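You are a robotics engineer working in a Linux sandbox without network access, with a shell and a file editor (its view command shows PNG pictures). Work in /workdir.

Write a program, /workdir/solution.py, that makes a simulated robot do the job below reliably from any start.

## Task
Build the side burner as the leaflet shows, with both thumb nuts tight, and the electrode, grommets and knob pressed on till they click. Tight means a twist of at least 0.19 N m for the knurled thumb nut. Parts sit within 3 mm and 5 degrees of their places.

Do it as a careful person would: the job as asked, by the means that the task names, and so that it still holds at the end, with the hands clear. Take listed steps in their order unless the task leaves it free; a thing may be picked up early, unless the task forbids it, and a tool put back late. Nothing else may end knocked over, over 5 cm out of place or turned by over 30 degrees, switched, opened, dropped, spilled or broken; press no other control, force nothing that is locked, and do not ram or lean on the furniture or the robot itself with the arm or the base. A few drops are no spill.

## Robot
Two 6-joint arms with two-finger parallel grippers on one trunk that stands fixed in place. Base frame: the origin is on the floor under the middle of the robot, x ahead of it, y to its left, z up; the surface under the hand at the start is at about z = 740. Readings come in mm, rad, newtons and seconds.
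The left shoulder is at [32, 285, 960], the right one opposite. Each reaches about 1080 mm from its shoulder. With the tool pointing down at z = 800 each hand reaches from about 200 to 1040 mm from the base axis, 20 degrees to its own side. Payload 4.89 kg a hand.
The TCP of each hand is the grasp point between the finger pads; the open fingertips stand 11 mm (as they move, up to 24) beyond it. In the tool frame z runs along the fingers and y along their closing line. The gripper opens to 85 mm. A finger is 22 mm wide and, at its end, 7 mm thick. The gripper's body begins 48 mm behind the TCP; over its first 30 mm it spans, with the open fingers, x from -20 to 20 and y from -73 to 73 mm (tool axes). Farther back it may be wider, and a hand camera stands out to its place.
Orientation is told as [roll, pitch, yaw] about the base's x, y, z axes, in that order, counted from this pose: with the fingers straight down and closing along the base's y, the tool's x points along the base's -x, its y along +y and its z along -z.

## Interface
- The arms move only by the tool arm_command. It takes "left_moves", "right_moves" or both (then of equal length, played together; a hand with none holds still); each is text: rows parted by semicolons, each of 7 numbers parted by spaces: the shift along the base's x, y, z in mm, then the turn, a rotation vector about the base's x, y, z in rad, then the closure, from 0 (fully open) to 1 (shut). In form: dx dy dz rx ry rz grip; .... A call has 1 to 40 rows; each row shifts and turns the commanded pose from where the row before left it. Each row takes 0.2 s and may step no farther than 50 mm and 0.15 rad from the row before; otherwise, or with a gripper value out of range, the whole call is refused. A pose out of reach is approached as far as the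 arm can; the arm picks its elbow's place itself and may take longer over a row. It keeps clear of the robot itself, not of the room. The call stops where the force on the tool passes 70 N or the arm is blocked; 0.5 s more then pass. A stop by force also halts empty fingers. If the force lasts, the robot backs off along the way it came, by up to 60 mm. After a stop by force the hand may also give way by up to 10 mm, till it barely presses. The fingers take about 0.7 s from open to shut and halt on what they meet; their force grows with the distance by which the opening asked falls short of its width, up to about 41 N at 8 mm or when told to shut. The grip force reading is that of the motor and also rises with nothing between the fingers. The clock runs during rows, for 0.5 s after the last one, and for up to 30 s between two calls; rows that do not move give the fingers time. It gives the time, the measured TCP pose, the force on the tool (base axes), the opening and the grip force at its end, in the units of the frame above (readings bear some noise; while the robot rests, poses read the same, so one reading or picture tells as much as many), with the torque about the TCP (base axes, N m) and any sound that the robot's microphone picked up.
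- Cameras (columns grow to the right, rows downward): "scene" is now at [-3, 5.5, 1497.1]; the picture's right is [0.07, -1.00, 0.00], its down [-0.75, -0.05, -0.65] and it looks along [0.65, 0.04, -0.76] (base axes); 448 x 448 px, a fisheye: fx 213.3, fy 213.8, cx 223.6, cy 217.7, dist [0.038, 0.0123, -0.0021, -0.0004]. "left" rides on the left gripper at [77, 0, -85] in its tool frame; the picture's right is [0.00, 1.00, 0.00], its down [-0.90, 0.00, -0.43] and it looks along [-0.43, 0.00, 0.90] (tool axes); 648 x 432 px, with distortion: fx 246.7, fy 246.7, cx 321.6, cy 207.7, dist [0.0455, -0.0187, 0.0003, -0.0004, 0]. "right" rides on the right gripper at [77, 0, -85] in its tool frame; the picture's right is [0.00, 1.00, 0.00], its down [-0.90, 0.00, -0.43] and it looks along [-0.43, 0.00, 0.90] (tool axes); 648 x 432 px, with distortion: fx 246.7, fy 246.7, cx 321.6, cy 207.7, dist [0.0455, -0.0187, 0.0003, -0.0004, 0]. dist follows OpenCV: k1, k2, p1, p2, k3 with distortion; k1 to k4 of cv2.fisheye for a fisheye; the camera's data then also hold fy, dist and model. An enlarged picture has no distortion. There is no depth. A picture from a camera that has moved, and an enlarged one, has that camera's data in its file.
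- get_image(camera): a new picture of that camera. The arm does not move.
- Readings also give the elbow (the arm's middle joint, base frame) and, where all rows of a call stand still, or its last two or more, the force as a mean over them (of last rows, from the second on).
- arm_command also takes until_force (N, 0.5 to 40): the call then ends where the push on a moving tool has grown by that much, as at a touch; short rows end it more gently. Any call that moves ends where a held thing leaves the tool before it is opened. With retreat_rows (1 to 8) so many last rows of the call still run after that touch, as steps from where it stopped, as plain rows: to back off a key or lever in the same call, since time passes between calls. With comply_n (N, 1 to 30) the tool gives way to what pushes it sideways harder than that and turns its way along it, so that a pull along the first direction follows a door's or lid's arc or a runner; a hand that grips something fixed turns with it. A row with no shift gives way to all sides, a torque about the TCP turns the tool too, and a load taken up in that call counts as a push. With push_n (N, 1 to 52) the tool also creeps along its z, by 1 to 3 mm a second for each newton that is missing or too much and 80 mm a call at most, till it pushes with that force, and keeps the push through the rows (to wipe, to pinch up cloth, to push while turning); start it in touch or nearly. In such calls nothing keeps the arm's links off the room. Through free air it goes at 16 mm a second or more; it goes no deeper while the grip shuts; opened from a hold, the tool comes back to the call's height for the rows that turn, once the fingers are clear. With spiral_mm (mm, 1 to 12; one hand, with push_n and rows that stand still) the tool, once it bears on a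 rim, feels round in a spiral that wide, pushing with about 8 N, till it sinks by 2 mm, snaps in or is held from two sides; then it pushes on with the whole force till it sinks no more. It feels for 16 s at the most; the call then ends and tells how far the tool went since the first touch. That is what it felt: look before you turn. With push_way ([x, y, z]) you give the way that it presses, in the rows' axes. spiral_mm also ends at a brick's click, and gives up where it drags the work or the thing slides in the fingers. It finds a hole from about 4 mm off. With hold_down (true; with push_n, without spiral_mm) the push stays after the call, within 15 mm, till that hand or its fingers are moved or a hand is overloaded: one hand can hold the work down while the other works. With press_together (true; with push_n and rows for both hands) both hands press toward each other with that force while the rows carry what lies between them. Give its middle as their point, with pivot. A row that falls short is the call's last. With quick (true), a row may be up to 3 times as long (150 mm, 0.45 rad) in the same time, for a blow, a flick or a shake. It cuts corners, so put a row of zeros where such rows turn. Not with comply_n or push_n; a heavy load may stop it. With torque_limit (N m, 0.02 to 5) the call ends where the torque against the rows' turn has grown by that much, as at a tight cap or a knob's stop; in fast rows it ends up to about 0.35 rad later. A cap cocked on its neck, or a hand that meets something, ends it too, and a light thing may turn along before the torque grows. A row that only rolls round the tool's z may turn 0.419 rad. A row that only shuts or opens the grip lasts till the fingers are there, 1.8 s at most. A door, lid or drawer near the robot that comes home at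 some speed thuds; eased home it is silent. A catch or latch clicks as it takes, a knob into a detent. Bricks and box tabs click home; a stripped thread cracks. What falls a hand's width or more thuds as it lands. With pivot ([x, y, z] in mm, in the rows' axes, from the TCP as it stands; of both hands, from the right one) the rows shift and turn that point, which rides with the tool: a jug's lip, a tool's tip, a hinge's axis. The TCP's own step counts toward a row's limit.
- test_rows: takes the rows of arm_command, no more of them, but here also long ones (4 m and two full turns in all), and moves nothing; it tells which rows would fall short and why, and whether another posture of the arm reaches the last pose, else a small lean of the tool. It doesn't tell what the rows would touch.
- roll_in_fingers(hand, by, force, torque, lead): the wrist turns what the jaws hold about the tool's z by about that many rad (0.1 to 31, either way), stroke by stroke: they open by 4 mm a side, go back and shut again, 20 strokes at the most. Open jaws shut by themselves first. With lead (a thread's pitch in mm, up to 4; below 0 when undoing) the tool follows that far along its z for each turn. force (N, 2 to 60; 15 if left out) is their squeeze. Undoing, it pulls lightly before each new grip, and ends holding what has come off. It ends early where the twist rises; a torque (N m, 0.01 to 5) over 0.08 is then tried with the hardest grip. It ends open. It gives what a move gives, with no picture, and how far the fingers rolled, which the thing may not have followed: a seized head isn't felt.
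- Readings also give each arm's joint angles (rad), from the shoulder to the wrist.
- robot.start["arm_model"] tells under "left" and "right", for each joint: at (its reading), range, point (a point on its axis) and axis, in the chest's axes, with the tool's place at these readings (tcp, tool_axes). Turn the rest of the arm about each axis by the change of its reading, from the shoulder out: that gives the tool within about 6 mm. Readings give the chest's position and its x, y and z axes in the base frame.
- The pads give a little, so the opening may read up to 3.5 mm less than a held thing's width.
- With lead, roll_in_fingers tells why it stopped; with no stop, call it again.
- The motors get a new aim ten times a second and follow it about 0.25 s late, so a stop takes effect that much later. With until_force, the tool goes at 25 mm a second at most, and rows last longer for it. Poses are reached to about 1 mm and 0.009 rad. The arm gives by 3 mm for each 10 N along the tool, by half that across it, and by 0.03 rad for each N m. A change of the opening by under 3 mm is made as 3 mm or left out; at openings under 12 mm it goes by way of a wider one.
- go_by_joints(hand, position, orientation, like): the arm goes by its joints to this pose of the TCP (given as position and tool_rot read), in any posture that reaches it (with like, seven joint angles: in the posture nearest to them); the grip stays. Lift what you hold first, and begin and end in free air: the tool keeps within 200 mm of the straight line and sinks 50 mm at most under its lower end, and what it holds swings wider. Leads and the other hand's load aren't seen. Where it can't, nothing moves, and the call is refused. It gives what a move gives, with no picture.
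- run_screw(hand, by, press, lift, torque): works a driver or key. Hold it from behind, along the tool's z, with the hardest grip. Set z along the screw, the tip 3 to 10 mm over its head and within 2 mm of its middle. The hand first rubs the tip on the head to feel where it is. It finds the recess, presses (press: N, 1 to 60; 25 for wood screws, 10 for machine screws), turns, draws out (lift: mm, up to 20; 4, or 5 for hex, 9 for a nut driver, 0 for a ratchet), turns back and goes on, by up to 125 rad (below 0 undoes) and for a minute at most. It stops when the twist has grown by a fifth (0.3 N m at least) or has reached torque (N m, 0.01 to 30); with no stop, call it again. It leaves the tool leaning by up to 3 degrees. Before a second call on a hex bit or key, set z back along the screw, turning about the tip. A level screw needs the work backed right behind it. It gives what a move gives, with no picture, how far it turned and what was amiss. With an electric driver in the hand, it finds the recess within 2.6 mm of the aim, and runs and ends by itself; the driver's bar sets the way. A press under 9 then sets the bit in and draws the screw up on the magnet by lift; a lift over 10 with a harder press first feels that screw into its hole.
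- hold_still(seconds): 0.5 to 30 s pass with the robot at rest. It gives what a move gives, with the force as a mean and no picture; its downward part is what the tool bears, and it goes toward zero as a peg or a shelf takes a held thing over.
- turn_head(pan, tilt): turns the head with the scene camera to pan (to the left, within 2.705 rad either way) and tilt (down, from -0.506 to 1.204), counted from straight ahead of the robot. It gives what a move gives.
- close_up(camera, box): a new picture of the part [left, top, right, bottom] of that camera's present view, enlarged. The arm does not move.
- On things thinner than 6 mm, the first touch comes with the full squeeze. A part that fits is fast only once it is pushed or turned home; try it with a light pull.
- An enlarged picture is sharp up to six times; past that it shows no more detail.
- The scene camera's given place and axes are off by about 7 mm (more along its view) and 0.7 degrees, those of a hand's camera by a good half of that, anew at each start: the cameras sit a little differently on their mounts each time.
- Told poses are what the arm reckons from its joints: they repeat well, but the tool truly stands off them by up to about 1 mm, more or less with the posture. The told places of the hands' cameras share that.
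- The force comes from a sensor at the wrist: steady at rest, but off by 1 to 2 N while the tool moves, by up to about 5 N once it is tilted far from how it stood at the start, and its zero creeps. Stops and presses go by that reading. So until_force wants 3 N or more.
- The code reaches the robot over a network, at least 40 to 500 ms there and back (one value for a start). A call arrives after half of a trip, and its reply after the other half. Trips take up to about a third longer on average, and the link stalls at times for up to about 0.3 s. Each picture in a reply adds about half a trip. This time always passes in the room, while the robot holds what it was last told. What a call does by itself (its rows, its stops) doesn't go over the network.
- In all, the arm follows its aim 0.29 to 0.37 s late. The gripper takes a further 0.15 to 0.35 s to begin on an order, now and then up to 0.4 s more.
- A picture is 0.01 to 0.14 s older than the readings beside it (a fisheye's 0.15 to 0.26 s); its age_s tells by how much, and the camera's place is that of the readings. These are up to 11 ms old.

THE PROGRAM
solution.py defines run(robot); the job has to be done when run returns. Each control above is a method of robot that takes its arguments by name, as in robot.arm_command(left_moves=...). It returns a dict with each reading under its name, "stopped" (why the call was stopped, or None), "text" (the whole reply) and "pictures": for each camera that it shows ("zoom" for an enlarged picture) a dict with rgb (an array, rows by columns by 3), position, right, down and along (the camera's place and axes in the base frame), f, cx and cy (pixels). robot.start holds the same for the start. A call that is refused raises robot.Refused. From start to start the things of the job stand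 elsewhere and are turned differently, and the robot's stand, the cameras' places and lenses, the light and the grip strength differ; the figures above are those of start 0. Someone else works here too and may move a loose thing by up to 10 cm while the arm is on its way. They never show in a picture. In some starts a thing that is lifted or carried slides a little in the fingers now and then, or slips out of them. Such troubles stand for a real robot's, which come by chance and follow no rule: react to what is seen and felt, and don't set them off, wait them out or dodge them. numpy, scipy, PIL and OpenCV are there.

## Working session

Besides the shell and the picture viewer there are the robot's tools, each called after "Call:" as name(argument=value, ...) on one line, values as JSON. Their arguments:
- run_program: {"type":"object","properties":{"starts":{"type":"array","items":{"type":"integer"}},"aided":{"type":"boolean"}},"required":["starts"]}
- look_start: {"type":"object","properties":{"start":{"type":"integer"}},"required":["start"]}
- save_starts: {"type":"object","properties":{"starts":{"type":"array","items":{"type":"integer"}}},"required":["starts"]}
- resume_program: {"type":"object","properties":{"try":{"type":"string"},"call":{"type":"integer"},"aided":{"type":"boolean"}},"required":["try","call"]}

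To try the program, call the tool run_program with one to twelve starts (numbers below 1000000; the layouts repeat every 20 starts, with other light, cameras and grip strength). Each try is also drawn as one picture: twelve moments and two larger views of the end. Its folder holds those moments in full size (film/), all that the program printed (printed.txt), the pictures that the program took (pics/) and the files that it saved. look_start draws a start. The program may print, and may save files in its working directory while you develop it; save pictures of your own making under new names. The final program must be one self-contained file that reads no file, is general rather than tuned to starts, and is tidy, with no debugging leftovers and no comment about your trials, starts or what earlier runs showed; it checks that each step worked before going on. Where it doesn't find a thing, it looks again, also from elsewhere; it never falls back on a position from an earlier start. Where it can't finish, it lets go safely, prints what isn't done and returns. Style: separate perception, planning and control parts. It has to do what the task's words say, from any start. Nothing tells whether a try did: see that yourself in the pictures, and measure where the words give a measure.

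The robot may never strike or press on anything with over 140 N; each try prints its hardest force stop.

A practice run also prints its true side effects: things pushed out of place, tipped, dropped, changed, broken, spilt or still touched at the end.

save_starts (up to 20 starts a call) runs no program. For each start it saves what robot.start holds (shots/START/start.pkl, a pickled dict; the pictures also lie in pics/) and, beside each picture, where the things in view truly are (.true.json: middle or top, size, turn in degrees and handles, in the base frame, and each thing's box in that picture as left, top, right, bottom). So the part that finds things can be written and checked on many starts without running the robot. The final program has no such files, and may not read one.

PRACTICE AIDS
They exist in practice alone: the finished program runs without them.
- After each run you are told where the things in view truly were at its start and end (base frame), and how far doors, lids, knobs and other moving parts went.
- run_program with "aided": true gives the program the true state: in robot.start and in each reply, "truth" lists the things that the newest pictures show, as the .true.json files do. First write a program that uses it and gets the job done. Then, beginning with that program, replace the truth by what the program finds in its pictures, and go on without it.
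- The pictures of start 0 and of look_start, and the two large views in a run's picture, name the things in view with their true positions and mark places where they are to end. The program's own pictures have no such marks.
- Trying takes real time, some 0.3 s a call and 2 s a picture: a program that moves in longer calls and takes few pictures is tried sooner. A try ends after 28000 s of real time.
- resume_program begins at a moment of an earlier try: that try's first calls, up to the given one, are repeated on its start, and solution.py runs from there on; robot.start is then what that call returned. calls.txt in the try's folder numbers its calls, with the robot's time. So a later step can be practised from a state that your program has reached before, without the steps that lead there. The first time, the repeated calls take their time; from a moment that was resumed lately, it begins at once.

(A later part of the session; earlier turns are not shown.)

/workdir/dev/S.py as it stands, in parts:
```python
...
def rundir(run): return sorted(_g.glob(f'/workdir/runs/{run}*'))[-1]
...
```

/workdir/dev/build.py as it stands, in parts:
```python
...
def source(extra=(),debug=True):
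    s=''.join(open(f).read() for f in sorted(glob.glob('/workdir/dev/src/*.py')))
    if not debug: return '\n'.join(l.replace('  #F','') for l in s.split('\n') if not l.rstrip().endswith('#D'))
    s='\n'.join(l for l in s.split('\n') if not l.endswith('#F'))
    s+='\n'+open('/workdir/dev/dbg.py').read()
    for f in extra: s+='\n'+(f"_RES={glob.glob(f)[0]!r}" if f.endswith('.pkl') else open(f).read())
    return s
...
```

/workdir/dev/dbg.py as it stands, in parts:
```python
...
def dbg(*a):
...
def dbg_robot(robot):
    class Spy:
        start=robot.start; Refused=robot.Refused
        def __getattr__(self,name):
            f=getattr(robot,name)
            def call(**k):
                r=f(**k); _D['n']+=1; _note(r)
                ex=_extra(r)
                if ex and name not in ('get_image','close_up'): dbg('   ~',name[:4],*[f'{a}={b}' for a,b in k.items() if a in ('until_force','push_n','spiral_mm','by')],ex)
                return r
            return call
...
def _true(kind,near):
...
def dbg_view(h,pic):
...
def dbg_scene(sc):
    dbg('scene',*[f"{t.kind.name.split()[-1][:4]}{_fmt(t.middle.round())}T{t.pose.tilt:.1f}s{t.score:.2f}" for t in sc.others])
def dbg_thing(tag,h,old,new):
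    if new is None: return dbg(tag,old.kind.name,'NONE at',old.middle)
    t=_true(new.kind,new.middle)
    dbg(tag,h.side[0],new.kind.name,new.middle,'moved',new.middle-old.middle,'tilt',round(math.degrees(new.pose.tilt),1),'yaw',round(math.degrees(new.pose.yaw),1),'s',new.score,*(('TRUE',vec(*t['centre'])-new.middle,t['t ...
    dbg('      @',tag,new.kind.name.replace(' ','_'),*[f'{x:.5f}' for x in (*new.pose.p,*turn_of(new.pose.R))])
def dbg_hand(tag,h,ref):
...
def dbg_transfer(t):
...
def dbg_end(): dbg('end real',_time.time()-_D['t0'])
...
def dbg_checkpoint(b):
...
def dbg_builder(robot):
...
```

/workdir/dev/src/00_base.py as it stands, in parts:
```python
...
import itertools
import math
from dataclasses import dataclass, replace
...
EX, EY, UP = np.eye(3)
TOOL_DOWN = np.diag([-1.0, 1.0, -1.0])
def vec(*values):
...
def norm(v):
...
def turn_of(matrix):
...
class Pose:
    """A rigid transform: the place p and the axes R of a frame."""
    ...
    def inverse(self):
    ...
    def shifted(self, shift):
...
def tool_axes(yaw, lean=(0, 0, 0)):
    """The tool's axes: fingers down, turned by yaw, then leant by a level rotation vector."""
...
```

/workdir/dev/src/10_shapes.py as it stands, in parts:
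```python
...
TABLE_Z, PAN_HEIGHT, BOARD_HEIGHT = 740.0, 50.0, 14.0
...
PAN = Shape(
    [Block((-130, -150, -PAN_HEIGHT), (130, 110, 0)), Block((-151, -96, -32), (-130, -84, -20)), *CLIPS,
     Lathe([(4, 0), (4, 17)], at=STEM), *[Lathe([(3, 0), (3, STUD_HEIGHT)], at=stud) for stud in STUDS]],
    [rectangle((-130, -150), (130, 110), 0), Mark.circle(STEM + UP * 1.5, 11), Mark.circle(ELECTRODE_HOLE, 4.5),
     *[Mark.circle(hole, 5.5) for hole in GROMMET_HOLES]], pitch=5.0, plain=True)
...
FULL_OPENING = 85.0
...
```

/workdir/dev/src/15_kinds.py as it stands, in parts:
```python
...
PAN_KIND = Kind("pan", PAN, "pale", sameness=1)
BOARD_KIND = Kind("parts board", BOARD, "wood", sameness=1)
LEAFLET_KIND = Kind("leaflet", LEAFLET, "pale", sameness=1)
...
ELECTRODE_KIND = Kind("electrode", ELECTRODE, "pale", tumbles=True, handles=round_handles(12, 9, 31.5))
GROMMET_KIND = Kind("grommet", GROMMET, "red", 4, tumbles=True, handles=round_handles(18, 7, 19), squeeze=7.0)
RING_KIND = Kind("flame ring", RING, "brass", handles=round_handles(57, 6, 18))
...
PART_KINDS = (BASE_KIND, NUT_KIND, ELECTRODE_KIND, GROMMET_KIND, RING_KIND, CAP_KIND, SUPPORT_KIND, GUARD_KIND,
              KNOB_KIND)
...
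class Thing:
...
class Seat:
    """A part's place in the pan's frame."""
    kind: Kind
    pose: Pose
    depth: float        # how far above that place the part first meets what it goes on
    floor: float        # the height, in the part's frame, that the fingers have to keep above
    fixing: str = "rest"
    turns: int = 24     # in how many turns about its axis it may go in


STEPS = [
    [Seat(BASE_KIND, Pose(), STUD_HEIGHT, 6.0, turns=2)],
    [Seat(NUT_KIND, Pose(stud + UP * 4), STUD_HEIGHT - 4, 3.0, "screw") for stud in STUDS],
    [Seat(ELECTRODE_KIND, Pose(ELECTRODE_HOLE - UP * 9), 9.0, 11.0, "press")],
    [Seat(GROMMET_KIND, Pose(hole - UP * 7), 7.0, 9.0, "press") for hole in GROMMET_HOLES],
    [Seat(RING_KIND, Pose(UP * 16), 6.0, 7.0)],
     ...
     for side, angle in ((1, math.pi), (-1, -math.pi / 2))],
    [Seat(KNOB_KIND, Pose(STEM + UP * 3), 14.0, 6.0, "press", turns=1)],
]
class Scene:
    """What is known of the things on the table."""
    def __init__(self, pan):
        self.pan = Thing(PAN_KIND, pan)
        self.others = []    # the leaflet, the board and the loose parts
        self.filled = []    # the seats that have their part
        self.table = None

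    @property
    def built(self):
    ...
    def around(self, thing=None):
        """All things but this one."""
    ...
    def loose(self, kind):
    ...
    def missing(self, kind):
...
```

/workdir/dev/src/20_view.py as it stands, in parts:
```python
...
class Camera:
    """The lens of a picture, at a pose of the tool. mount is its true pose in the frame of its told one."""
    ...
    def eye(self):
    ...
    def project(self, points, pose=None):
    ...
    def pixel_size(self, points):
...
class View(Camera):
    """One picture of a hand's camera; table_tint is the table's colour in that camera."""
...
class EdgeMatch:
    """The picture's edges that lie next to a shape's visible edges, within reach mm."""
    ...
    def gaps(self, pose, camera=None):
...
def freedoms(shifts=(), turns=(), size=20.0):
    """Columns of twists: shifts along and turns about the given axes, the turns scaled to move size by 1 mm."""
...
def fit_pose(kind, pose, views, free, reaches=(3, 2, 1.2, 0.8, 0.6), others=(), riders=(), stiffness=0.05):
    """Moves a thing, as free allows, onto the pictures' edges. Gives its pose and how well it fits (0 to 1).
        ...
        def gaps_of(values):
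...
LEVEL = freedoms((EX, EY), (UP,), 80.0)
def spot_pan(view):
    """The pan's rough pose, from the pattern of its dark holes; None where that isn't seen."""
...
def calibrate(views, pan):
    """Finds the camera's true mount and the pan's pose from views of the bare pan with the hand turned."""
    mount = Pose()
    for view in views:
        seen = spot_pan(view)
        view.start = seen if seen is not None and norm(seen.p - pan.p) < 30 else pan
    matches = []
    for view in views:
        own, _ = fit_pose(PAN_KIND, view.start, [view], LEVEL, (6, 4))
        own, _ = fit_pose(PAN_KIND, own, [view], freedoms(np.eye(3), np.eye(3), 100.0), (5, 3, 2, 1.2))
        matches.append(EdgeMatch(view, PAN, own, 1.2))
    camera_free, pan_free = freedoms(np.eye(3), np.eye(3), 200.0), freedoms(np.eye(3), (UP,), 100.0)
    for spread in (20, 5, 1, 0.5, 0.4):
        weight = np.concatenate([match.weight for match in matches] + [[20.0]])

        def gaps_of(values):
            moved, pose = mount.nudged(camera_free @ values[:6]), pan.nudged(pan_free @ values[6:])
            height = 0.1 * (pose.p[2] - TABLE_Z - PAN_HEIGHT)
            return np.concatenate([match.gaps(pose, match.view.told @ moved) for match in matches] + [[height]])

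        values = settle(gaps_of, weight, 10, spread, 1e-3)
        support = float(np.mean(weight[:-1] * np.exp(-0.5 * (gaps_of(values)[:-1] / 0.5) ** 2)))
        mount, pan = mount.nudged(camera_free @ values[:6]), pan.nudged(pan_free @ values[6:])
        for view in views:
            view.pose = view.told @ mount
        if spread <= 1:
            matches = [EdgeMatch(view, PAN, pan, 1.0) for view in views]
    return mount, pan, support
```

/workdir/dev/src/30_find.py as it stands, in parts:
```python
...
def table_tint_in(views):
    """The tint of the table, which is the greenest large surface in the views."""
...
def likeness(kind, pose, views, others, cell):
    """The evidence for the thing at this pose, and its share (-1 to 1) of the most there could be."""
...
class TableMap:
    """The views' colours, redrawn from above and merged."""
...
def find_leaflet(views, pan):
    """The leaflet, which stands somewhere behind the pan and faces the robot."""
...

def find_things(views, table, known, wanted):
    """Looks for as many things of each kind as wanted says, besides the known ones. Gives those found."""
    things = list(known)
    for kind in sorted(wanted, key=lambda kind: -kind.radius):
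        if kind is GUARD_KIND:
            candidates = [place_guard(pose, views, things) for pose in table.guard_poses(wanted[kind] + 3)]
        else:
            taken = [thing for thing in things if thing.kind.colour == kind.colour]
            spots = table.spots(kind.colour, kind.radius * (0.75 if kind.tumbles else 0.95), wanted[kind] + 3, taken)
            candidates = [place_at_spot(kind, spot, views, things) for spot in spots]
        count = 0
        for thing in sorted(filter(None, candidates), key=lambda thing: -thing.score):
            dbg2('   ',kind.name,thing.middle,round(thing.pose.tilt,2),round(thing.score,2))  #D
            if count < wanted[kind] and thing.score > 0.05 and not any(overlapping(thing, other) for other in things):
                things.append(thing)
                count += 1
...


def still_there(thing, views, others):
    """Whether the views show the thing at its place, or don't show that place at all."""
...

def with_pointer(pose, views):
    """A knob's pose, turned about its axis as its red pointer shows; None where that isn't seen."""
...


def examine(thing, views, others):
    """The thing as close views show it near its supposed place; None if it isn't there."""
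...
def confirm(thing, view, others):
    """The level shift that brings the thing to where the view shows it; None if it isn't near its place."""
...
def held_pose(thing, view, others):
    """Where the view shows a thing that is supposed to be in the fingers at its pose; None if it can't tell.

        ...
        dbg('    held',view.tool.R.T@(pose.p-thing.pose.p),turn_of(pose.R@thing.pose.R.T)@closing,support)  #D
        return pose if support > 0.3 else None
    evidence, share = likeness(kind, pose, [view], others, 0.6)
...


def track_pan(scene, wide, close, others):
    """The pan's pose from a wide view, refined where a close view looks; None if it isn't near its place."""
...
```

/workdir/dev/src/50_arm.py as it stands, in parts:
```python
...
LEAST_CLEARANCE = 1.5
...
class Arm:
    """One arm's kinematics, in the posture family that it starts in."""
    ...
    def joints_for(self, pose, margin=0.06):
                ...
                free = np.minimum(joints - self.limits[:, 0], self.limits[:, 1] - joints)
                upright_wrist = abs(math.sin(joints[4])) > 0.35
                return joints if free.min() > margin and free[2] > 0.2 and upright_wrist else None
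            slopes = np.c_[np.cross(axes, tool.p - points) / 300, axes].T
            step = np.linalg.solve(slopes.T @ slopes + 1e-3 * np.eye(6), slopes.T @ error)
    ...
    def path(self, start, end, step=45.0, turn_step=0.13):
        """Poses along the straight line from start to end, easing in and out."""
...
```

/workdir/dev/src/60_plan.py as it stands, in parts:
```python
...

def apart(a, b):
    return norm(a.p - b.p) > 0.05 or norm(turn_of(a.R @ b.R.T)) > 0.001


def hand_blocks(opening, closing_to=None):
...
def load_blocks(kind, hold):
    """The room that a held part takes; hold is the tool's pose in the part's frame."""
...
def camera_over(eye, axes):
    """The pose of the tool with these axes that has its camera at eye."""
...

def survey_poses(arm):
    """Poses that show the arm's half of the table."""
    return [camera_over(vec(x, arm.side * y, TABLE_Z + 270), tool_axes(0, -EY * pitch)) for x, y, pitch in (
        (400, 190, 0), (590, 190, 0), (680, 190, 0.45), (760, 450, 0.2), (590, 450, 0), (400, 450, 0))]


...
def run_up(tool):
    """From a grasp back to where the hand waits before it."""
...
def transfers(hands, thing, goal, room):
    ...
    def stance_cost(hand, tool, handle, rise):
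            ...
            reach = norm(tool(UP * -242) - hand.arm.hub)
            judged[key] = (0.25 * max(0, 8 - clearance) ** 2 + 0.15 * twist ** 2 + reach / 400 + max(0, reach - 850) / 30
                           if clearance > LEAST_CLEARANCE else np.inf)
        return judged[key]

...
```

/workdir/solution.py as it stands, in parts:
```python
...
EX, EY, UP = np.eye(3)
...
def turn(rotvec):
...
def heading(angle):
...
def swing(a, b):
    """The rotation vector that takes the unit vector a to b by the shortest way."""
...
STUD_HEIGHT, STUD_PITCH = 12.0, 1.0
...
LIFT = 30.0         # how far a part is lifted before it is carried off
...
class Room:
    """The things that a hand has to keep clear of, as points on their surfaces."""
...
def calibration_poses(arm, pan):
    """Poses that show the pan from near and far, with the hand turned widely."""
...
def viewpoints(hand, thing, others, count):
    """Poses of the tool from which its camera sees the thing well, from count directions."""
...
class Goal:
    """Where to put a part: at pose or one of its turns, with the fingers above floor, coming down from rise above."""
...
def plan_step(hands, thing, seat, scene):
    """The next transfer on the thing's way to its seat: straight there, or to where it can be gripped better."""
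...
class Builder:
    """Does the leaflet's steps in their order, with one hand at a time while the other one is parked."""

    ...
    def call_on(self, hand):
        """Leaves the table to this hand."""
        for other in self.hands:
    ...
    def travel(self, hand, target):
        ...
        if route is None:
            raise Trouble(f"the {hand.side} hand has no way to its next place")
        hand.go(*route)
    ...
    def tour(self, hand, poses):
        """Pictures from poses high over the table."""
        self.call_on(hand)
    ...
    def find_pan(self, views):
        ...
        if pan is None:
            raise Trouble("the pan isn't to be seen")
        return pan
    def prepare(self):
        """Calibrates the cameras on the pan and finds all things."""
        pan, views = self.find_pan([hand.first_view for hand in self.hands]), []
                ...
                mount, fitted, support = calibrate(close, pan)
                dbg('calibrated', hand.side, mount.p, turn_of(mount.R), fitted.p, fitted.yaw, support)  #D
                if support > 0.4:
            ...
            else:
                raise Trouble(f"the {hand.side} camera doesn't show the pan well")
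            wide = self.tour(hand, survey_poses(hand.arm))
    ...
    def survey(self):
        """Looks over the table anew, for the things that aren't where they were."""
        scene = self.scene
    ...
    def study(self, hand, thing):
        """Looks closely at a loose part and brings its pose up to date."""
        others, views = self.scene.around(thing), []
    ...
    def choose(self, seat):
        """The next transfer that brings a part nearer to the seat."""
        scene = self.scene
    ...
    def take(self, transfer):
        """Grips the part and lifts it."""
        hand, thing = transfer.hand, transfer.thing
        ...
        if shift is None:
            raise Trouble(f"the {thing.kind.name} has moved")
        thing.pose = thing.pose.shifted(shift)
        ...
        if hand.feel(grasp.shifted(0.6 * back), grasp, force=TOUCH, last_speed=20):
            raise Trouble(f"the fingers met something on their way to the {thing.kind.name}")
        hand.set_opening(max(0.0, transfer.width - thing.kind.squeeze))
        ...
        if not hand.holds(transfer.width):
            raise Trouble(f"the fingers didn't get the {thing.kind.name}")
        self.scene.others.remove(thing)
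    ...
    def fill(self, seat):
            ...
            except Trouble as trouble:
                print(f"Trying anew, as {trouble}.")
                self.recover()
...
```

```bash
cd /workdir/dev; python - <<'EOF'
def sub(p,a,b,n=1):
    s=open(p).read(); assert a in s,(p,a); open(p,'w').write(s.replace(a,b) if n==0 else s.replace(a,b,n))
sub('src/50_arm.py','''                upright_wrist = abs(math.sin(joints[4])) > 0.35
                return joints if free.min() > margin and free[2] > 0.2 and upright_wrist else None
''','''                cramped = not 0.4 < joints[4] < 2.5 or (joints[1] > 0.9 and points[3, 0] < 340 and points[3, 2] < 870)
                return joints if free.min() > margin and (margin < 0 or free[2] > 0.2 and not cramped) else None
''')
sub('src/60_plan.py','''            judged[key] = (0.25 * max(0, 8 - clearance) ** 2 + 0.15 * twist ** 2 + reach / 400 + max(0, reach - 850) / 30
                           if clearance > LEAST_CLEARANCE else np.inf)
''','''            failures = sum(not apart(tool, pose, 90, 0.3) for pose in hand.failed_at)
            judged[key] = np.inf if clearance <= LEAST_CLEARANCE else (
                0.25 * max(0, 8 - clearance) ** 2 + 0.15 * twist ** 2 + reach / 400 + max(0, reach - 850) / 30
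                + 8 * failures)
''')
sub('src/60_plan.py','''def apart(a, b):
    return norm(a.p - b.p) > 0.05 or norm(turn_of(a.R @ b.R.T)) > 0.001
''','''def apart(a, b, distance=0.05, angle=0.001):
    return norm(a.p - b.p) > distance or norm(turn_of(a.R @ b.R.T)) > angle
''')
sub('src/60_plan.py','''def survey_poses(arm):
    """Poses that show the arm's half of the table."""
    return [camera_over(vec(x, arm.side * y, TABLE_Z + 270), tool_axes(0, -EY * pitch)) for x, y, pitch in (
        (400, 190, 0), (590, 190, 0), (680, 190, 0.45), (760, 450, 0.2), (590, 450, 0), (400, 450, 0))]
''','''def survey_poses(arm, round_=0):
    """Poses that show the arm's half of the table; each round looks from other places."""
    dx, dy = ((0, 0), (-50, -130), (50, 90))[round_ % 3]
    return [camera_over(vec(x + dx, arm.side * (y + dy), TABLE_Z + 270), tool_axes(0, -EY * pitch))
            for x, y, pitch in ((400, 190, 0), (590, 190, 0), (680, 190, 0.45), (760, 450, 0.2), (590, 450, 0),
                                (400, 450, 0))]
''')
# calibration: agreement instead of raw support
sub('src/20_view.py','''    """Finds the camera's true mount and the pan's pose from views of the bare pan with the hand turned."""
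    mount = Pose()
    for view in views:
        seen = spot_pan(view)
        view.start = seen if seen is not None and norm(seen.p - pan.p) < 30 else pan
    matches = []
    for view in views:
        own, _ = fit_pose(PAN_KIND, view.start, [view], LEVEL, (6, 4))
        own, _ = fit_pose(PAN_KIND, own, [view], freedoms(np.eye(3), np.eye(3), 100.0), (5, 3, 2, 1.2))
        matches.append(EdgeMatch(view, PAN, own, 1.2))
''','''    """Finds the camera's true mount and the pan's pose from views of the bare pan with the hand turned.

    Also gives how well the views then show the pan (0 to 1), each one by itself.
    """
    mount, matches = Pose(), []
    for view in views:
        seen = spot_pan(view)
        own, _ = fit_pose(PAN_KIND, seen if seen and norm(seen.p - pan.p) < 30 else pan, [view], LEVEL, (6, 4))
        own, _ = fit_pose(PAN_KIND, own, [view], freedoms(np.eye(3), np.eye(3), 100.0), (5, 3, 2, 1.2))
        matches.append(EdgeMatch(view, PAN, own, 1.2))
''')
sub('src/20_view.py','''        support = float(np.mean(weight[:-1] * np.exp(-0.5 * (gaps_of(values)[:-1] / 0.5) ** 2)))
''','')
sub('src/20_view.py','''    return mount, pan, support
''','''    return mount, pan, [np.mean(match.weight * np.exp(-0.5 * (match.gaps(pan) / 0.6) ** 2)) for match in matches]
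''')
EOF
cat > src/70_hand.py <<'EOF'


# ======================================================================================
# Control
# ======================================================================================

TOUCH = 5.0   # the force that counts as a touch


class Trouble(Exception):
    """Something didn't go as planned; the step is tried anew."""


class Hand:
    """One arm with its gripper and camera. Its pose is kept in the frame of its camera's told places."""

    def __init__(self, robot, side):
        start = robot.start
        self.robot, self.side, self.reply = robot, side, start
        self.arm = Arm(start["arm_model"][side], Pose(start["chest position"], np.array(start["chest axes"]).T))
        self.lens, self.mount, self.table_tint = start["pictures"][side], Pose(), None
        self.first_view = View(self.lens, self.opening, self.mount, None)
        self.pose, self.asked_opening = self.first_view.tool, FULL_OPENING
        self.offset = self.pose.p - self.reading("position")
        self.parking, self.parked = Pose((400, self.arm.side * 540, 1020), tool_axes(0)), False
        self.kind = self.hold = None   # of the part in the fingers; hold is the tool's pose in that part's frame
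        self.snapped = False           # whether the last sound of a push fit was that of its going home
        self.failed_at = []            # poses that the planner is to shun

    # ---- Readings

    def reading(self, name):
        return np.array(self.reply[f"{self.side}_{name}"], float)

    @property
    def opening(self):
        return float(self.reading("gripper_width"))

    @property
    def measured(self):
        axes = Rotation.from_euler("xyz", self.reading("tool_rot")).as_matrix() @ TOOL_DOWN
        return Pose(self.reading("position") + self.offset, axes)

    @property
    def held(self):
        return Thing(self.kind, self.measured @ self.hold.inverse())

    @property
    def blocks(self):
        load = load_blocks(self.kind, self.hold) if self.kind else []
        return hand_blocks(*sorted((self.opening, self.asked_opening), reverse=True)) + load

    def grips(self):
        """Whether something keeps the fingers from closing as far as they were asked to."""
        return self.opening > self.asked_opening + 1.2

    # ---- Orders

    def order(self, control, **arguments):
        try:
            self.reply = getattr(self.robot, control)(**arguments)
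        except self.robot.Refused as refusal:
            self.pose = self.measured
            raise Trouble(f"the robot refused an order: {refusal}") from refusal
        for sound in re.findall(r"snap|pop", "".join(re.findall(r"heard:.*", self.reply["text"]))):
            self.snapped = sound == "snap"

    def follow(self, poses, **options):
        """Moves through the poses, one row each. Tells why it stopped, or None."""
        closure = min(1.0, max(0.0, 1 - self.asked_opening / FULL_OPENING))
        self.parked = False
        for first in range(0, len(poses), 40):
            rows = []
            for pose in poses[first:first + 40]:
                step = (*(pose.p - self.pose.p), *turn_of(pose.R @ self.pose.R.T), closure)
                rows.append(" ".join(f"{x:.5f}" for x in step))
                self.pose = pose
            self.order("arm_command", **{f"{self.side}_moves": ";".join(rows)}, **options)
            short = "out of reach" in self.reply["text"]
            if short or self.reply["stopped"] or "push_n" in options:
                self.pose = self.measured
            if short:
                self.failed_at.append(poses[-1])
                raise Trouble(f"the {self.side} hand fell short of a pose")
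            if self.reply["stopped"]:
                return self.reply["stopped"]
        return None

    def go(self, *targets, speed=200.0):
        """A move through free air."""
        poses = [pose for start, end in zip((self.pose, *targets), targets)
                 for pose in self.arm.path(start, end, speed * 0.2)]
        stop = self.follow(poses)
        if stop:
            raise Trouble(f"the {self.side} hand was stopped ({stop})")

    def feel(self, near, end, speed=8.0):
        """Goes by way of near to end, the last stretch at speed, till it touches something. Tells whether it did."""
        poses = self.arm.path(self.pose, near, 5.0, 0.05) + self.arm.path(near, end, speed * 0.2, 0.05)
        return self.follow(poses, until_force=TOUCH) is not None

    def push(self, force, **options):
        """Pushes straight down with this force, which stays till the next order."""
        self.follow([self.pose] * 5, push_n=force, push_way=[0.0, 0.0, -1.0], **options)

    def screw(self, pitch, torque):
        """Turns what the fingers hold for some strokes. Tells whether it has come tight."""
        self.order("roll_in_fingers", hand=self.side, by=31.0, lead=pitch, torque=torque)
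        self.pose, self.asked_opening = self.measured, self.opening
        return "rose to the torque" in self.reply["text"]

    def set_opening(self, opening):
        self.asked_opening = opening
        self.follow([self.pose])

    def let_go(self, opening):
        """Opens the fingers and draws them back."""
        self.kind = self.hold = None
        self.set_opening(opening)
        self.go(self.pose.shifted(run_up(self.pose)), speed=100)

    # ---- Pictures

    def camera_at(self, tool, opening):
        return Camera(self.lens, tool, opening, self.mount)

    def look(self, points=None, border=4.0):
        """A picture; with points, an enlarged one of them."""
        if points is None:
            self.order("get_image", camera=self.side)
        else:
            camera = self.camera_at(self.pose, self.opening)
            pixels = camera.project(points)
            pad = border / float(camera.pixel_size(np.mean(points, 0)))
            low, high = pixels.min(0) - pad, pixels.max(0) + pad
            half = camera.size / 2 * np.clip(((high - low) / camera.size).max(), 1 / 6, 1)
            middle = np.clip((low + high) / 2, half, camera.size - half)
            self.order("close_up", camera=self.side, box=[int(round(x)) for x in (*(middle - half), *(middle + half))])
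        picture = self.reply["pictures"][self.side if points is None else "zoom"]
        view = View(picture, self.opening, self.mount, self.table_tint)
        dbg_view(self, picture)  #D
        self.pose = view.tool
        self.offset = self.pose.p - self.reading("position")
        return view
EOF
sed -i 's/^import math$/import math\nimport re/' src/00_base.py
python - <<'EOF'
import pickle
from S import *
f=open(rundir('015_start0')+'/views.pkl','rb'); x=pickle.load(f); print(x[1].keys())
EOF
grep -n "def look" -A3 xl*.py e*.py | head -3; grep -rn "right_gripper_width" /workdir/runs/*/printed.txt | head -2 | cut -c1-300
```

```text
dict_keys(['position', 'right', 'down', 'along', 'f', 'cx', 'cy', 'fy', 'dist', 'model', 'age_s', 'rgb'])
e4.py:9:    def look(hold,view,tag,half,dz=-15):
e4.py-10-        sg=1 if hold=='left' else -1
e4.py-11-        c=np.array([560,sg*40,960.])
/workdir/runs/002_start0/printed.txt:16:right_gripper_width: 85.3
/workdir/runs/002_start0/printed.txt:24:dict_keys(['stopped', 'text', 'time_s', 'left_position', 'left_tool_rot', 'left_ft_force', 'left_torque', 'left_gripper_width', 'left_grasp_force', 'left_joint angles', 'left_elbow', 'right_position', 'right_tool_rot', 'right_ft_force', 'right_torque', 'right_
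```

```bash
cd /workdir/dev; cat > src/80_job.py <<'EOF'


# ======================================================================================
# The job
# ======================================================================================

ATTEMPTS = 12                                 # for each part
PRESSES = (12.0, 18.0, 23.0, 28.0, 34.0)      # a push fit gets these forces in turn, till it clicks
NUT_TORQUE = 0.3                              # N m
SEATED = 2.5                                  # the widest gap that may be felt under a part in its seat


class Builder:
    """Does the leaflet's steps in their order, with one hand at a time while the other one is parked."""

    def __init__(self, robot):
        self.hands = [Hand(robot, side) for side in ("left", "right")]
        self.scene = None
        self.surveys = 0
        self.in_doubt = False   # whether things may lie elsewhere than the scene says

    # ---- Moving about

    def park(self, hand):
        if not hand.parked:
            route = self.scene and Room(self.scene.around()).route(hand.arm, hand.pose, hand.parking, hand.blocks)
            hand.go(*(route or [hand.pose.shifted(UP * max(0, 950 - hand.pose.p[2])), hand.parking]))
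            hand.parked = True

    def call_on(self, hand):
        """Leaves the table to this hand."""
        for other in self.hands:
            if other is not hand:
                self.park(other)

    def travel(self, hand, target):
        self.call_on(hand)
        route = Room(self.scene.around()).route(hand.arm, hand.pose, target, hand.blocks)
        if route is None:
            hand.failed_at.append(target)
            raise Trouble(f"the {hand.side} hand has no way to its next place")
        hand.go(*route)

    # ---- Looking about

    def tour(self, hand, poses):
        """Pictures from poses high over the table."""
        self.call_on(hand)
        hand.asked_opening, views = FULL_OPENING, []
        for pose in filter(None, map(hand.arm.within_reach, poses)):
            route = Room(self.scene.around()).route(hand.arm, hand.pose, pose, hand.blocks) if self.scene else [pose]
            if route:
                hand.go(*route)
                views.append(hand.look())
        return views

    def find_pan(self, views):
        """The bare pan's rough pose from these views, or else from new ones."""
        more = (view for hand in self.hands for view in self.tour(hand, survey_poses(hand.arm)))
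        pan = next(filter(None, map(spot_pan, itertools.chain(views, more))), None)
        if pan is None:
            raise Trouble("the pan isn't to be seen")
        return pan

    def calibrate(self, hand, pan):
        """Finds how the hand's camera sits on its mount. Gives the pan's pose and the views."""
        for _ in range(3):
            views = self.tour(hand, calibration_poses(hand.arm, pan))
            mount, fitted, fits = calibrate(views, pan)
            dbg('calibrated', hand.side, mount.p, turn_of(mount.R), fitted.p, fitted.yaw, np.array(fits) * 10)  #D
            if len(fits) > 4 and min(fits) > 0.15:
                hand.mount = mount
                return fitted, views
            pan = self.find_pan(views[::-1])
        raise Trouble(f"the {hand.side} camera doesn't show the pan well")

    def prepare(self):
        """Calibrates the cameras on the pan and finds all things."""
        pan, close, wide = self.find_pan([hand.first_view for hand in self.hands]), [], []
        for hand in self.hands:
            pan, of_pan = self.calibrate(hand, pan)
            of_table = self.tour(hand, survey_poses(hand.arm))
            hand.table_tint = table_tint_in(of_table)
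            for view in of_pan + of_table:
                view.table_tint = hand.table_tint
            close, wide = close + of_pan, wide + of_table
        self.scene = Scene(pan)
        self.scene.others.append(find_leaflet(wide, pan))
        take_stock(self.scene, close + wide)
        dbg_scene(self.scene)  #D

    def survey(self):
        """Looks over the table anew, for the things that aren't where they were."""
        views = []
        for hand in sorted(self.hands, key=lambda hand: hand.parked):
            views += self.tour(hand, survey_poses(hand.arm, self.surveys))
        self.surveys, self.in_doubt = self.surveys + 1, False
        take_stock(self.scene, views)
        dbg_scene(self.scene)  #D

    def study(self, hand, thing):
        """Looks closely at a loose part and brings its pose up to date."""
        others, views = self.scene.around(thing), []
        hand.asked_opening = FULL_OPENING
        for pose in viewpoints(hand, thing, others, 2):
            self.travel(hand, pose)
            views.append(hand.look(thing.skin, 12))
        found = examine(thing, views, others) if views else None
        dbg_thing('studied', hand, thing, found)  #D
        if found is None:
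            self.scene.others.remove(thing)
            self.scene.mistaken.append(thing)
            self.in_doubt = True
            raise Trouble(f"the {thing.kind.name} isn't where it was seen")
        thing.pose = found.pose

    # ---- Handling

    def choose(self, seat):
        """The next transfer that brings a part nearer to the seat."""
        scene = self.scene
        if self.in_doubt or not scene.loose(seat.kind):
            self.survey()
        for thing in sorted(scene.loose(seat.kind), key=lambda thing: norm(thing.middle - scene.pan.pose(seat.pose.p))):
            hand = min(self.hands, key=lambda hand: norm(thing.middle - hand.arm.hub) + 100 * hand.parked)
            self.study(hand, thing)
            transfer = plan_step(self.hands, thing, seat, scene)
            if transfer and transfer.hand is not hand:
                self.study(transfer.hand, thing)
                transfer = plan_step(self.hands, thing, seat, scene)
            if transfer:
                return transfer
        self.in_doubt = True
        raise Trouble(f"no {seat.kind.name} is to be seen within reach")

    def take(self, transfer):
        """Grips the part and lifts it."""
        hand, thing = transfer.hand, transfer.thing
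        back = run_up(thing.pose @ transfer.hold)
        hand.asked_opening = transfer.opening
        self.travel(hand, (thing.pose @ transfer.hold).shifted(back))
        shift = confirm(thing, hand.look(thing.skin), self.scene.around(thing))
        if shift is None:
            hand.failed_at.append(hand.pose)
            raise Trouble(f"the {thing.kind.name} has moved")
        thing.pose = thing.pose.shifted(shift)
        grasp = thing.pose @ transfer.hold
        if hand.feel(grasp.shifted(0.5 * back), grasp, 20.0):
            hand.failed_at.append(grasp)
            raise Trouble(f"the fingers met something on their way to the {thing.kind.name}")
        hand.set_opening(max(0.0, transfer.width - thing.kind.squeeze))
        dbg_hand('gripped', hand, grasp)  #D
        if not hand.grips() or hand.opening > transfer.width + 4:
            hand.failed_at.append(grasp)
            raise Trouble(f"the fingers didn't get the {thing.kind.name}")
        self.scene.others.remove(thing)
        hand.kind, hand.hold = thing.kind, transfer.hold
        hand.go(hand.pose.shifted(UP * LIFT), speed=100)

    def check_hold(self, hand):
        """Looks at how the part sits in the fingers."""
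        if hand.grips():
            view = hand.look(hand.held.skin, 8)
            seen = held_pose(hand.held, view, self.scene.around())
            dbg_thing('held', hand, hand.held, seen and Thing(hand.kind, seen))  #D
            if seen:
                hand.hold = seen.inverse() @ view.tool
        if not hand.grips():
            raise Trouble(f"the {hand.kind.name} has left the fingers")

    def aim(self, hand, goal, target):
        """Carries the part over its target and looks at both. Gives the tool's pose at which the part is there."""
        scene = self.scene
        self.travel(hand, (target @ hand.hold).shifted(UP * goal.rise))
        self.check_hold(hand)
        if goal.seat:
            views = hand.look(), hand.look(target(hand.kind.shape.skin), 35)
            pan = track_pan(scene, *views, [hand.held, *scene.others])
            if pan is None:
                self.in_doubt = True
                raise Trouble("the pan isn't where it was")
            target = pan @ scene.pan.pose.inverse() @ target
            scene.pan.pose = pan
        if goal.turns == 24:
            held = hand.held.pose
            target = Pose(target.p, turn(swing(held.axis, target.axis)) @ held.R)
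        return target @ hand.hold

    def insert(self, hand, seat, home):
        """Lowers the held part into its seat, and fixes it there. Tells whether that worked."""
        def gap():
            return hand.measured.p[2] - home.p[2]

        home = dbg_disturb(home)  #D
        hand.snapped = False
        touched = hand.feel(home.shifted(UP * (seat.depth + 3)), home.shifted(UP * -5))
        dbg_hand('touched', hand, home)  #D
        if not touched or not hand.grips() or gap() > seat.depth + 4:
            return False
        if gap() > seat.free_gap:
            hand.push(10.0, spiral_mm=3.5)
            dbg_hand('spiral', hand, home)  #D
            hand.push(2.0)
            dbg_hand('eased', hand, home)  #D
            if gap() > seat.free_gap:
                return False
        if seat.fixing == "press":
            for force in PRESSES:
                if not hand.snapped:
                    hand.push(force)
                    dbg_hand(f'pressed {force}', hand, home)  #D
            hand.push(2.0)
            dbg_hand('eased', hand, home)  #D
            return hand.snapped
        if seat.fixing == "screw":
            hand.kind = None
            tight = any(hand.screw(STUD_PITCH, NUT_TORQUE) for _ in range(5))
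            dbg_hand('screwed', hand, home)  #D
            return tight and gap() < SEATED
        return True

    def put(self, transfer):
        """Brings the held part into its seat."""
        hand, goal, scene = transfer.hand, transfer.goal, self.scene
        seat = goal.seat
        in_pan = scene.pan.pose.inverse() @ transfer.target
        for _ in range(3):
            home = self.aim(hand, goal, scene.pan.pose @ in_pan)
            fixed = self.insert(hand, seat, home)
            if fixed or not hand.kind:
                break
            hand.go(hand.pose.shifted(UP * goal.rise), speed=60)
        else:
            hand.failed_at.append(home)
            raise Trouble(f"the {seat.kind.name} doesn't go in")
        hand.let_go(max(transfer.opening, hand.opening))
        part = Thing(seat.kind, scene.pan.pose @ in_pan)
        seen = sits(part, hand.look(part.skin, 10), scene.around())
        dbg_thing('built', hand, part, part)  #D
        if not fixed or not seen or (seat.fixing == "press" and not hand.snapped):
            scene.others.append(part)
            raise Trouble(f"the {seat.kind.name} doesn't sit as it should")
        scene.filled.append(seat)

    def set_down(self, hand, home):
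        """Lowers the held part till it rests, which it should with the tool at home, and lets go of it."""
        hand.feel(home.shifted(UP * 3), home.shifted(UP * -8))
        dbg_hand('set down', hand, home)  #D
        part = hand.held
        hand.let_go(hand.opening + 12)
        self.scene.others.append(part)

    def recover(self, transfer):
        """Frees the hand after a trouble: a part that it holds goes back to where it came from."""
        hand = transfer.hand
        if hand.kind and hand.grips():
            try:
                self.set_down(hand, self.aim(hand, Goal(transfer.thing.pose, 1, TABLE_Z, 25.0), transfer.thing.pose))
                return
            except Trouble:
                if hand.kind and hand.grips():
                    hand.feel(hand.pose.shifted(UP * -100), hand.pose.shifted(UP * -110))
        self.in_doubt |= hand.kind is not None
        if hand.kind or hand.pose.p[2] < (transfer.thing.pose @ transfer.hold).p[2] + LIFT:
            hand.let_go(min(FULL_OPENING, max(transfer.opening, hand.opening + 5)))

    def fill(self, seat):
        """Gets a part into the seat. Tells whether that worked."""
        for hand in self.hands:
            hand.failed_at.clear()
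        for _ in range(ATTEMPTS):
            transfer = None
            try:
                dbg_checkpoint(self)  #D
                transfer = self.choose(seat)
                dbg_transfer(transfer)  #D
                self.take(transfer)
                if transfer.goal.seat:
                    self.put(transfer)
                    return True
                self.set_down(transfer.hand, self.aim(transfer.hand, transfer.goal, transfer.target))
            except Trouble as trouble:
                print(f"Trying anew, as {trouble}.")
                dbg('TROUBLE', trouble)  #D
                if transfer:
                    self.recover(transfer)
        return False

    def build(self):
        """Gives the seats that are left without their part."""
        seats = [seat for step in STEPS for seat in step]
        try:
            self.prepare()
            for step in STEPS:
                if not all([seat in self.scene.filled or self.fill(seat) for seat in step]):
                    break
            for hand in self.hands:
                self.park(hand)
        except Trouble as trouble:
            print(f"Giving up, as {trouble}.")
        return [seat for seat in seats if not self.scene or seat not in self.scene.filled]


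def run(robot):
    builder = Builder(robot)  #F
    builder = dbg_builder(robot)  #D
    left = builder.build()
    print("Not done: " + ", ".join(seat.kind.name for seat in left) if left else "The burner is built.")
    dbg_end()  #D
EOF
python - <<'EOF'
def sub(p,a,b,n=1):
    s=open(p).read(); assert a in s,(p,a); open(p,'w').write(s.replace(a,b) if n==0 else s.replace(a,b,n))
sub('src/15_kinds.py','''    turns: int = 24     # in how many turns about its axis it may go in
''','''    turns: int = 24     # in how many turns about its axis it may go in
    free_gap: float = 2.5   # a touch higher above that place than this means that the part hasn't found its way in
''')
sub('src/15_kinds.py','''3.0, "screw") for stud''','''3.0, "screw", free_gap=7.3) for stud''')
sub('src/15_kinds.py','''9.0, 11.0, "press")''','''9.0, 11.0, "press", free_gap=4.0)''')
sub('src/15_kinds.py','''7.0, 9.0, "press")''','''7.0, 9.0, "press", free_gap=3.5)''')
sub('src/15_kinds.py','''"press", turns=1)''','''"press", turns=1, free_gap=5.0)''')
sub('src/15_kinds.py','squeeze=7.0','squeeze=8.0')
sub('src/15_kinds.py','''        self.table = None
''','''        self.mistaken = []  # finds that a closer look didn't bear out
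        self.table = None
''')
sub('src/30_find.py','def find_things(views, table, known, wanted):','def find_things(views, table, known, wanted, mistaken=()):')
sub('src/30_find.py','''        count = 0
        for thing in sorted(filter(None, candidates), key=lambda thing: -thing.score):
''','''        count = 0
        for thing in sorted(filter(None, candidates), key=lambda thing: -thing.score + 0.3 * sum(
                other.kind is kind and norm(other.middle - thing.middle) < 12 for other in mistaken)):
''')
sub('src/30_find.py','''def with_pointer(''','''def take_stock(scene, views):
    """Brings the scene up to date with views of the whole table."""
    scene.others = [thing for thing in scene.others if still_there(thing, views, scene.around(thing))]
    table = TableMap(views, [scene.pan, *scene.loose(LEAFLET_KIND)])
    wanted = {kind: scene.missing(kind) for kind in (BOARD_KIND, *PART_KINDS) if scene.missing(kind) > 0}
    scene.others += find_things(views, table, scene.around(), wanted, scene.mistaken)
    scene.table = scene.table or table


def with_pointer(''')
sub('src/30_find.py','''def track_pan(''','''def sits(thing, view, others):
    """Whether the view shows a part at the pose that it should have."""
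    kind = thing.kind
    pose, support = fit_pose(kind, thing.pose, [view], freedoms((EX, EY)), (1.5, 1, 0.7), others, stiffness=1.0)
    dbg('    sits', pose.p - thing.pose.p, support, likeness(kind, pose, [view], others, 0.8)[1])  #D
    return support > 0.15 and norm(pose.p - thing.pose.p) < 2.5


def track_pan(''')
sub('src/30_find.py','''        return pose if support > 0.3 else None''','''        return pose if support > 0.2 else None''')
EOF
cat >> dbg.py <<'EOF'
_NOISE=0.0
_rng=np.random.default_rng(1)
def dbg_disturb(home):
    if not _NOISE: return home
    d=heading(_rng.uniform(0,6.3))*_NOISE; dbg('disturb',d); return home.shifted(d)
EOF
sed -i 's/_D\[.start.\]=st\[.start.\]; /&/; s/        start=robot.start; Refused=robot.Refused/        start=robot.start; Refused=robot.Refused/' dbg.py
python - <<'EOF'
p='/workdir/dev/dbg.py'; s=open(p).read()
s=s.replace("def dbg_thing(tag,h,old,new):\n    if new is None: return dbg(tag,old.kind.name,'NONE at',old.middle)","def dbg_thing(tag,h,old,new):\n    if new is None:\n        t=_true(old.kind,old.middle); dbg('      @',tag,old.kind.name.replace(' ','_'),*[f'{x:.5f}' for x in (*old.pose.p,*turn_of(old.pose.R))])\n        return dbg(tag,old.kind.name,'NONE at',old.middle,'TRUE',t and (t['centre'],t['tilt']))")
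open(p,'w').write(s)
EOF
python build.py; python -m pyflakes /workdir/solution.py 2>&1 | head
```

```text
python3.13: No module named pyflakes
```

Call:
run_program(starts=[102,103,104,105,108,109,111,113,116,117,118,119], aided=true)

```text
start 102: the program crashed; ended at 8 s after 3 calls; force stops 0; side effects: none; picture: runs/018_start102/film.png
truly, at the start (base frame, mm): side burner pan middle [696.0, 101.0, 773.0], turned -92.0 degrees; burner base middle [495.0, 291.0, 751.0], turned 82.0 degrees; brass flame ring middle [474.0, 152.0, 749.0], turned 27.0 degrees; burner cap middle [417.0, 473.0, 747.0], turned -31.0 degrees; pan support middle [747.0, 391.0, 767.0], turned -109.0 degrees; wind guard middle [762.0, -149.0, 767.0], turned 80.0 degrees; wind guard middle [841.0, -375.0, 767.0], turned -76.0 degrees; red grommet middle [476.0, -132.0, 749.0], turned -108.0 degrees; red grommet middle [473.0, 8.0, 749.0], turned 49.0 degrees; red grommet middle [877.0, -158.0, 749.0], turned -169.0 degrees; red grommet middle [513.0, -79.0, 749.0], turned 99.0 degrees; white electrode middle [866.0, -264.0, 746.0], turned 152.0 degrees; small black knob middle [524.0, -333.0, 753.0], turned -66.0 degrees; knurled thumb nut middle [513.0, 66.0, 747.0], turned -12.0 degrees; knurled thumb nut middle [599.0, -372.0, 747.0], turned -128.0 degrees; small parts board middle [609.0, -211.0, 753.0], turned -90.0 degrees
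truly, at the end (base frame, mm): side burner pan middle [696.0, 101.0, 773.0], turned -92.0 degrees; burner base middle [495.0, 291.0, 751.0], turned 82.0 degrees; brass flame ring middle [474.0, 152.0, 749.0], turned 27.0 degrees; burner cap middle [417.0, 473.0, 747.0], turned -31.0 degrees; pan support middle [747.0, 391.0, 767.0], turned -109.0 degrees; wind guard middle [762.0, -149.0, 767.0], turned 80.0 degrees; wind guard middle [841.0, -375.0, 767.0], turned -76.0 degrees; red grommet middle [476.0, -132.0, 749.0], turned -108.0 degrees; red grommet middle [473.0, 8.0, 749.0], turned 49.0 degrees; red grommet middle [877.0, -158.0, 749.0], turned -169.0 degrees; red grommet middle [513.0, -79.0, 749.0], turned 99.0 degrees; white electrode middle [866.0, -264.0, 746.0], turned 152.0 degrees; small black knob middle [524.0, -333.0, 753.0], turned -66.0 degrees; knurled thumb nut middle [513.0, 66.0, 747.0], turned -12.0 degrees; knurled thumb nut middle [599.0, -372.0, 747.0], turned -128.0 degrees; leaflet middle [964.0, 92.0, 873.0], turned -90.0 degrees
Traceback (most recent call last):
  File "solution.py", line 1986, in run
    left = builder.build()
  File "solution.py", line 1973, in build
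    self.prepare()
    ~~~~~~~~~~~~^^
  File "solution.py", line 1761, in prepare
    pan, of_pan = self.calibrate(hand, pan)
                  ~~~~~~~~~~~~~~^^^^^^^^^^^
  File "solution.py", line 1748, in calibrate
    views = self.tour(hand, calibration_poses(hand.arm, pan))
  File "solution.py", line 1734, in tour
    views.append(hand.look())
                 ~~~~~~~~~^^
  File "solution.py", line 1676, in look
    view = View(picture, self.opening, self.mount, self.table_tint)
                         ^^^^^^^^^^^^
  File "solution.py", line 1573, in opening
    return float(self.reading("gripper_width"))
                 ~~~~~~~~~~~~^^^^^^^^^^^^^^^^^
  File "solution.py", line 1569, in reading
    return np.array(self.reply[f"{self.side}_{name}"], float)
                    ~~~~~~~~~~^^^^^^^^^^^^^^^^^^^^^^^
KeyError: 'left_gripper_width'

start 103: the program crashed; ended at 8 s after 3 calls; force stops 0; side effects: none; picture: runs/018_start103/film.png
truly, at the start (base frame, mm): side burner pan middle [656.0, 95.0, 773.0], turned -104.0 degrees; burner base middle [616.0, 382.0, 751.0], turned -81.0 degrees; brass flame ring middle [507.0, 394.0, 749.0], turned 49.0 degrees; burner cap middle [529.0, 533.0, 747.0], turned 77.0 degrees; pan support middle [815.0, 457.0, 767.0], turned -67.0 degrees; wind guard middle [791.0, -147.0, 767.0], turned -87.0 degrees; wind guard middle [910.0, -337.0, 767.0], turned -33.0 degrees; red grommet middle [542.0, -384.0, 749.0], turned 38.0 degrees; red grommet middle [589.0, -400.0, 749.0], turned -138.0 degrees; red grommet middle [758.0, -298.0, 749.0], turned -170.0 degrees; red grommet middle [714.0, -399.0, 749.0], turned 112.0 degrees; white electrode middle [749.0, -248.0, 746.0], turned 117.0 degrees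; small black knob middle [564.0, -265.0, 753.0], turned -46.0 degrees; knurled thumb nut middle [924.0, -159.0, 747.0], turned -3.0 degrees; knurled thumb nut middle [798.0, -319.0, 747.0], turned 171.0 degrees; small parts board middle [659.0, -211.0, 753.0], turned -90.0 degrees
truly, at the end (base frame, mm): side burner pan middle [656.0, 95.0, 773.0], turned -104.0 degrees; burner base middle [616.0, 382.0, 751.0], turned -81.0 degrees; brass flame ring middle [507.0, 394.0, 749.0], turned 49.0 degrees; burner cap middle [529.0, 533.0, 747.0], turned 77.0 degrees; pan support middle [815.0, 457.0, 767.0], turned -67.0 degrees; wind guard middle [791.0, -147.0, 767.0], turned -87.0 degrees; wind guard middle [910.0, -337.0, 767.0], turned -33.0 degrees; red grommet middle [542.0, -384.0, 749.0], turned 38.0 degrees; red grommet middle [589.0, -400.0, 749.0], turned -138.0 degrees; red grommet middle [758.0, -298.0, 749.0], turned -170.0 degrees; red grommet middle [714.0, -399.0, 749.0], turned 112.0 degrees; white electrode middle [749.0, -248.0, 746.0], turned 117.0 degrees; small black knob middle [564.0, -265.0, 753.0], turned -46.0 degrees; knurled thumb nut middle [798.0, -319.0, 747.0], turned 171.0 degrees; small parts board middle [659.0, -211.0, 753.0], turned -90.0 degrees; leaflet middle [998.0, 92.0, 873.0], turned -87.0 degrees
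Traceback (most recent call last):
  File "solution.py", line 1986, in run
    left = builder.build()
  File "solution.py", line 1973, in build
    self.prepare()
    ~~~~~~~~~~~~^^
  File "solution.py", line 1761, in prepare
    pan, of_pan = self.calibrate(hand, pan)
                  ~~~~~~~~~~~~~~^^^^^^^^^^^
  File "solution.py", line 1748, in calibrate
    views = self.tour(hand, calibration_poses(hand.arm, pan))
  File "solution.py", line 1734, in tour
    views.append(hand.look())
                 ~~~~~~~~~^^
  File "solution.py", line 1676, in look
    view = View(picture, self.opening, self.mount, self.table_tint)
                         ^^^^^^^^^^^^
  File "solution.py", line 1573, in opening
    return float(self.reading("gripper_width"))
                 ~~~~~~~~~~~~^^^^^^^^^^^^^^^^^
  File "solution.py", line 1569, in reading
    return np.array(self.reply[f"{self.side}_{name}"], float)
                    ~~~~~~~~~~^^^^^^^^^^^^^^^^^^^^^^^
KeyError: 'left_gripper_width'

start 104: the program crashed; ended at 9 s after 3 calls; force stops 0; side effects: none; picture: runs/018_start104/film.png
truly, at the start (base frame, mm): side burner pan middle [728.0, 28.0, 773.0], turned -91.0 degrees; burner base middle [494.0, 339.0, 751.0], turned 59.0 degrees; brass flame ring middle [692.0, 513.0, 749.0], turned -89.0 degrees; burner cap middle [879.0, 441.0, 747.0], turned 115.0 degrees; pan support middle [685.0, 289.0, 767.0], turned -93.0 degrees; wind guard middle [789.0, -198.0, 767.0], turned -172.0 degrees; wind guard middle [820.0, -354.0, 767.0], turned -179.0 degrees; red grommet middle [518.0, -267.0, 749.0], turned 146.0 degrees; red grommet middle [500.0, 45.0, 749.0], turned -113.0 degrees; red grommet middle [992.0, -270.0, 749.0], turned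 150.0 degrees; red grommet middle [936.0, -283.0, 749.0], turned -87.0 degrees; white electrode middle [729.0, -312.0, 746.0], turned -114.0 degrees; small black knob middle [620.0, -373.0, 767.0], turned 149.0 degrees; knurled thumb nut middle [900.0, -222.0, 747.0], turned 108.0 degrees; knurled thumb nut middle [537.0, -10.0, 747.0], turned -145.0 degrees; small parts board middle [637.0, -257.0, 753.0], turned -92.0 degrees
truly, at the end (base frame, mm): side burner pan middle [728.0, 28.0, 773.0], turned -91.0 degrees; burner base middle [494.0, 339.0, 751.0], turned 59.0 degrees; pan support middle [685.0, 289.0, 767.0], turned -93.0 degrees; wind guard middle [789.0, -198.0, 767.0], turned -172.0 degrees; wind guard middle [820.0, -354.0, 767.0], turned -179.0 degrees; red grommet middle [518.0, -267.0, 749.0], turned 146.0 degrees; red grommet middle [500.0, 45.0, 749.0], turned -113.0 degrees; red grommet middle [992.0, -270.0, 749.0], turned 150.0 degrees; red grommet middle [936.0, -283.0, 749.0], turned -87.0 degrees; white electrode middle [729.0, -312.0, 746.0], turned -114.0 degrees; small black knob middle [620.0, -373.0, 767.0], turned 149.0 degrees; knurled thumb nut middle [900.0, -222.0, 747.0], turned 108.0 degrees; knurled thumb nut middle [537.0, -10.0, 747.0], turned -145.0 degrees; leaflet middle [1003.0, 34.0, 873.0], turned -92.0 degrees; small parts board middle [637.0, -257.0, 753.0], turned -92.0 degrees; gas valve middle [666.0, -764.0, 793.0], turned -94.0 degrees
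Traceback (most recent call last):
  File "solution.py", line 1986, in run
    left = builder.build()
  File "solution.py", line 1973, in build
    self.prepare()
    ~~~~~~~~~~~~^^
  File "solution.py", line 1761, in prepare
    pan, of_pan = self.calibrate(hand, pan)
                  ~~~~~~~~~~~~~~^^^^^^^^^^^
  File "solution.py", line 1748, in calibrate
    views = self.tour(hand, calibration_poses(hand.arm, pan))
  File "solution.py", line 1734, in tour
    views.append(hand.look())
                 ~~~~~~~~~^^
  File "solution.py", line 1676, in look
    view = View(picture, self.opening, self.mount, self.table_tint)
                         ^^^^^^^^^^^^
  File "solution.py", line 1573, in opening
    return float(self.reading("gripper_width"))
                 ~~~~~~~~~~~~^^^^^^^^^^^^^^^^^
  File "solution.py", line 1569, in reading
    return np.array(self.reply[f"{self.side}_{name}"], float)
                    ~~~~~~~~~~^^^^^^^^^^^^^^^^^^^^^^^
KeyError: 'left_gripper_width'

start 105: the program crashed; ended at 8 s after 3 calls; force stops 0; side effects: none; picture: runs/018_start105/film.png
truly, at the start (base frame, mm): side burner pan middle [787.0, 50.0, 773.0], turned -86.0 degrees; burner base middle [589.0, 530.0, 751.0], turned 126.0 degrees; brass flame ring middle [541.0, 134.0, 749.0], turned 22.0 degrees; burner cap middle [572.0, 381.0, 747.0], turned 136.0 degrees; pan support middle [782.0, 329.0, 767.0], turned -90.0 degrees; wind guard middle [850.0, -195.0, 767.0], turned -90.0 degrees; wind guard middle [856.0, -321.0, 767.0], turned -98.0 degrees; red grommet middle [632.0, -429.0, 749.0], turned 12.0 degrees; red grommet middle [782.0, -245.0, 749.0], turned -92.0 degrees; red grommet middle [512.0, -9.0, 749.0], turned 16.0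 degrees; red grommet middle [987.0, -344.0, 749.0], turned 117.0 degrees; white electrode middle [777.0, -431.0, 746.0], turned 73.0 degrees; small black knob middle [960.0, -266.0, 753.0], turned 95.0 degrees; knurled thumb nut middle [960.0, -202.0, 747.0], turned 168.0 degrees; knurled thumb nut middle [634.0, -255.0, 747.0], turned -28.0 degrees; small parts board middle [709.0, -261.0, 753.0], turned -90.0 degrees
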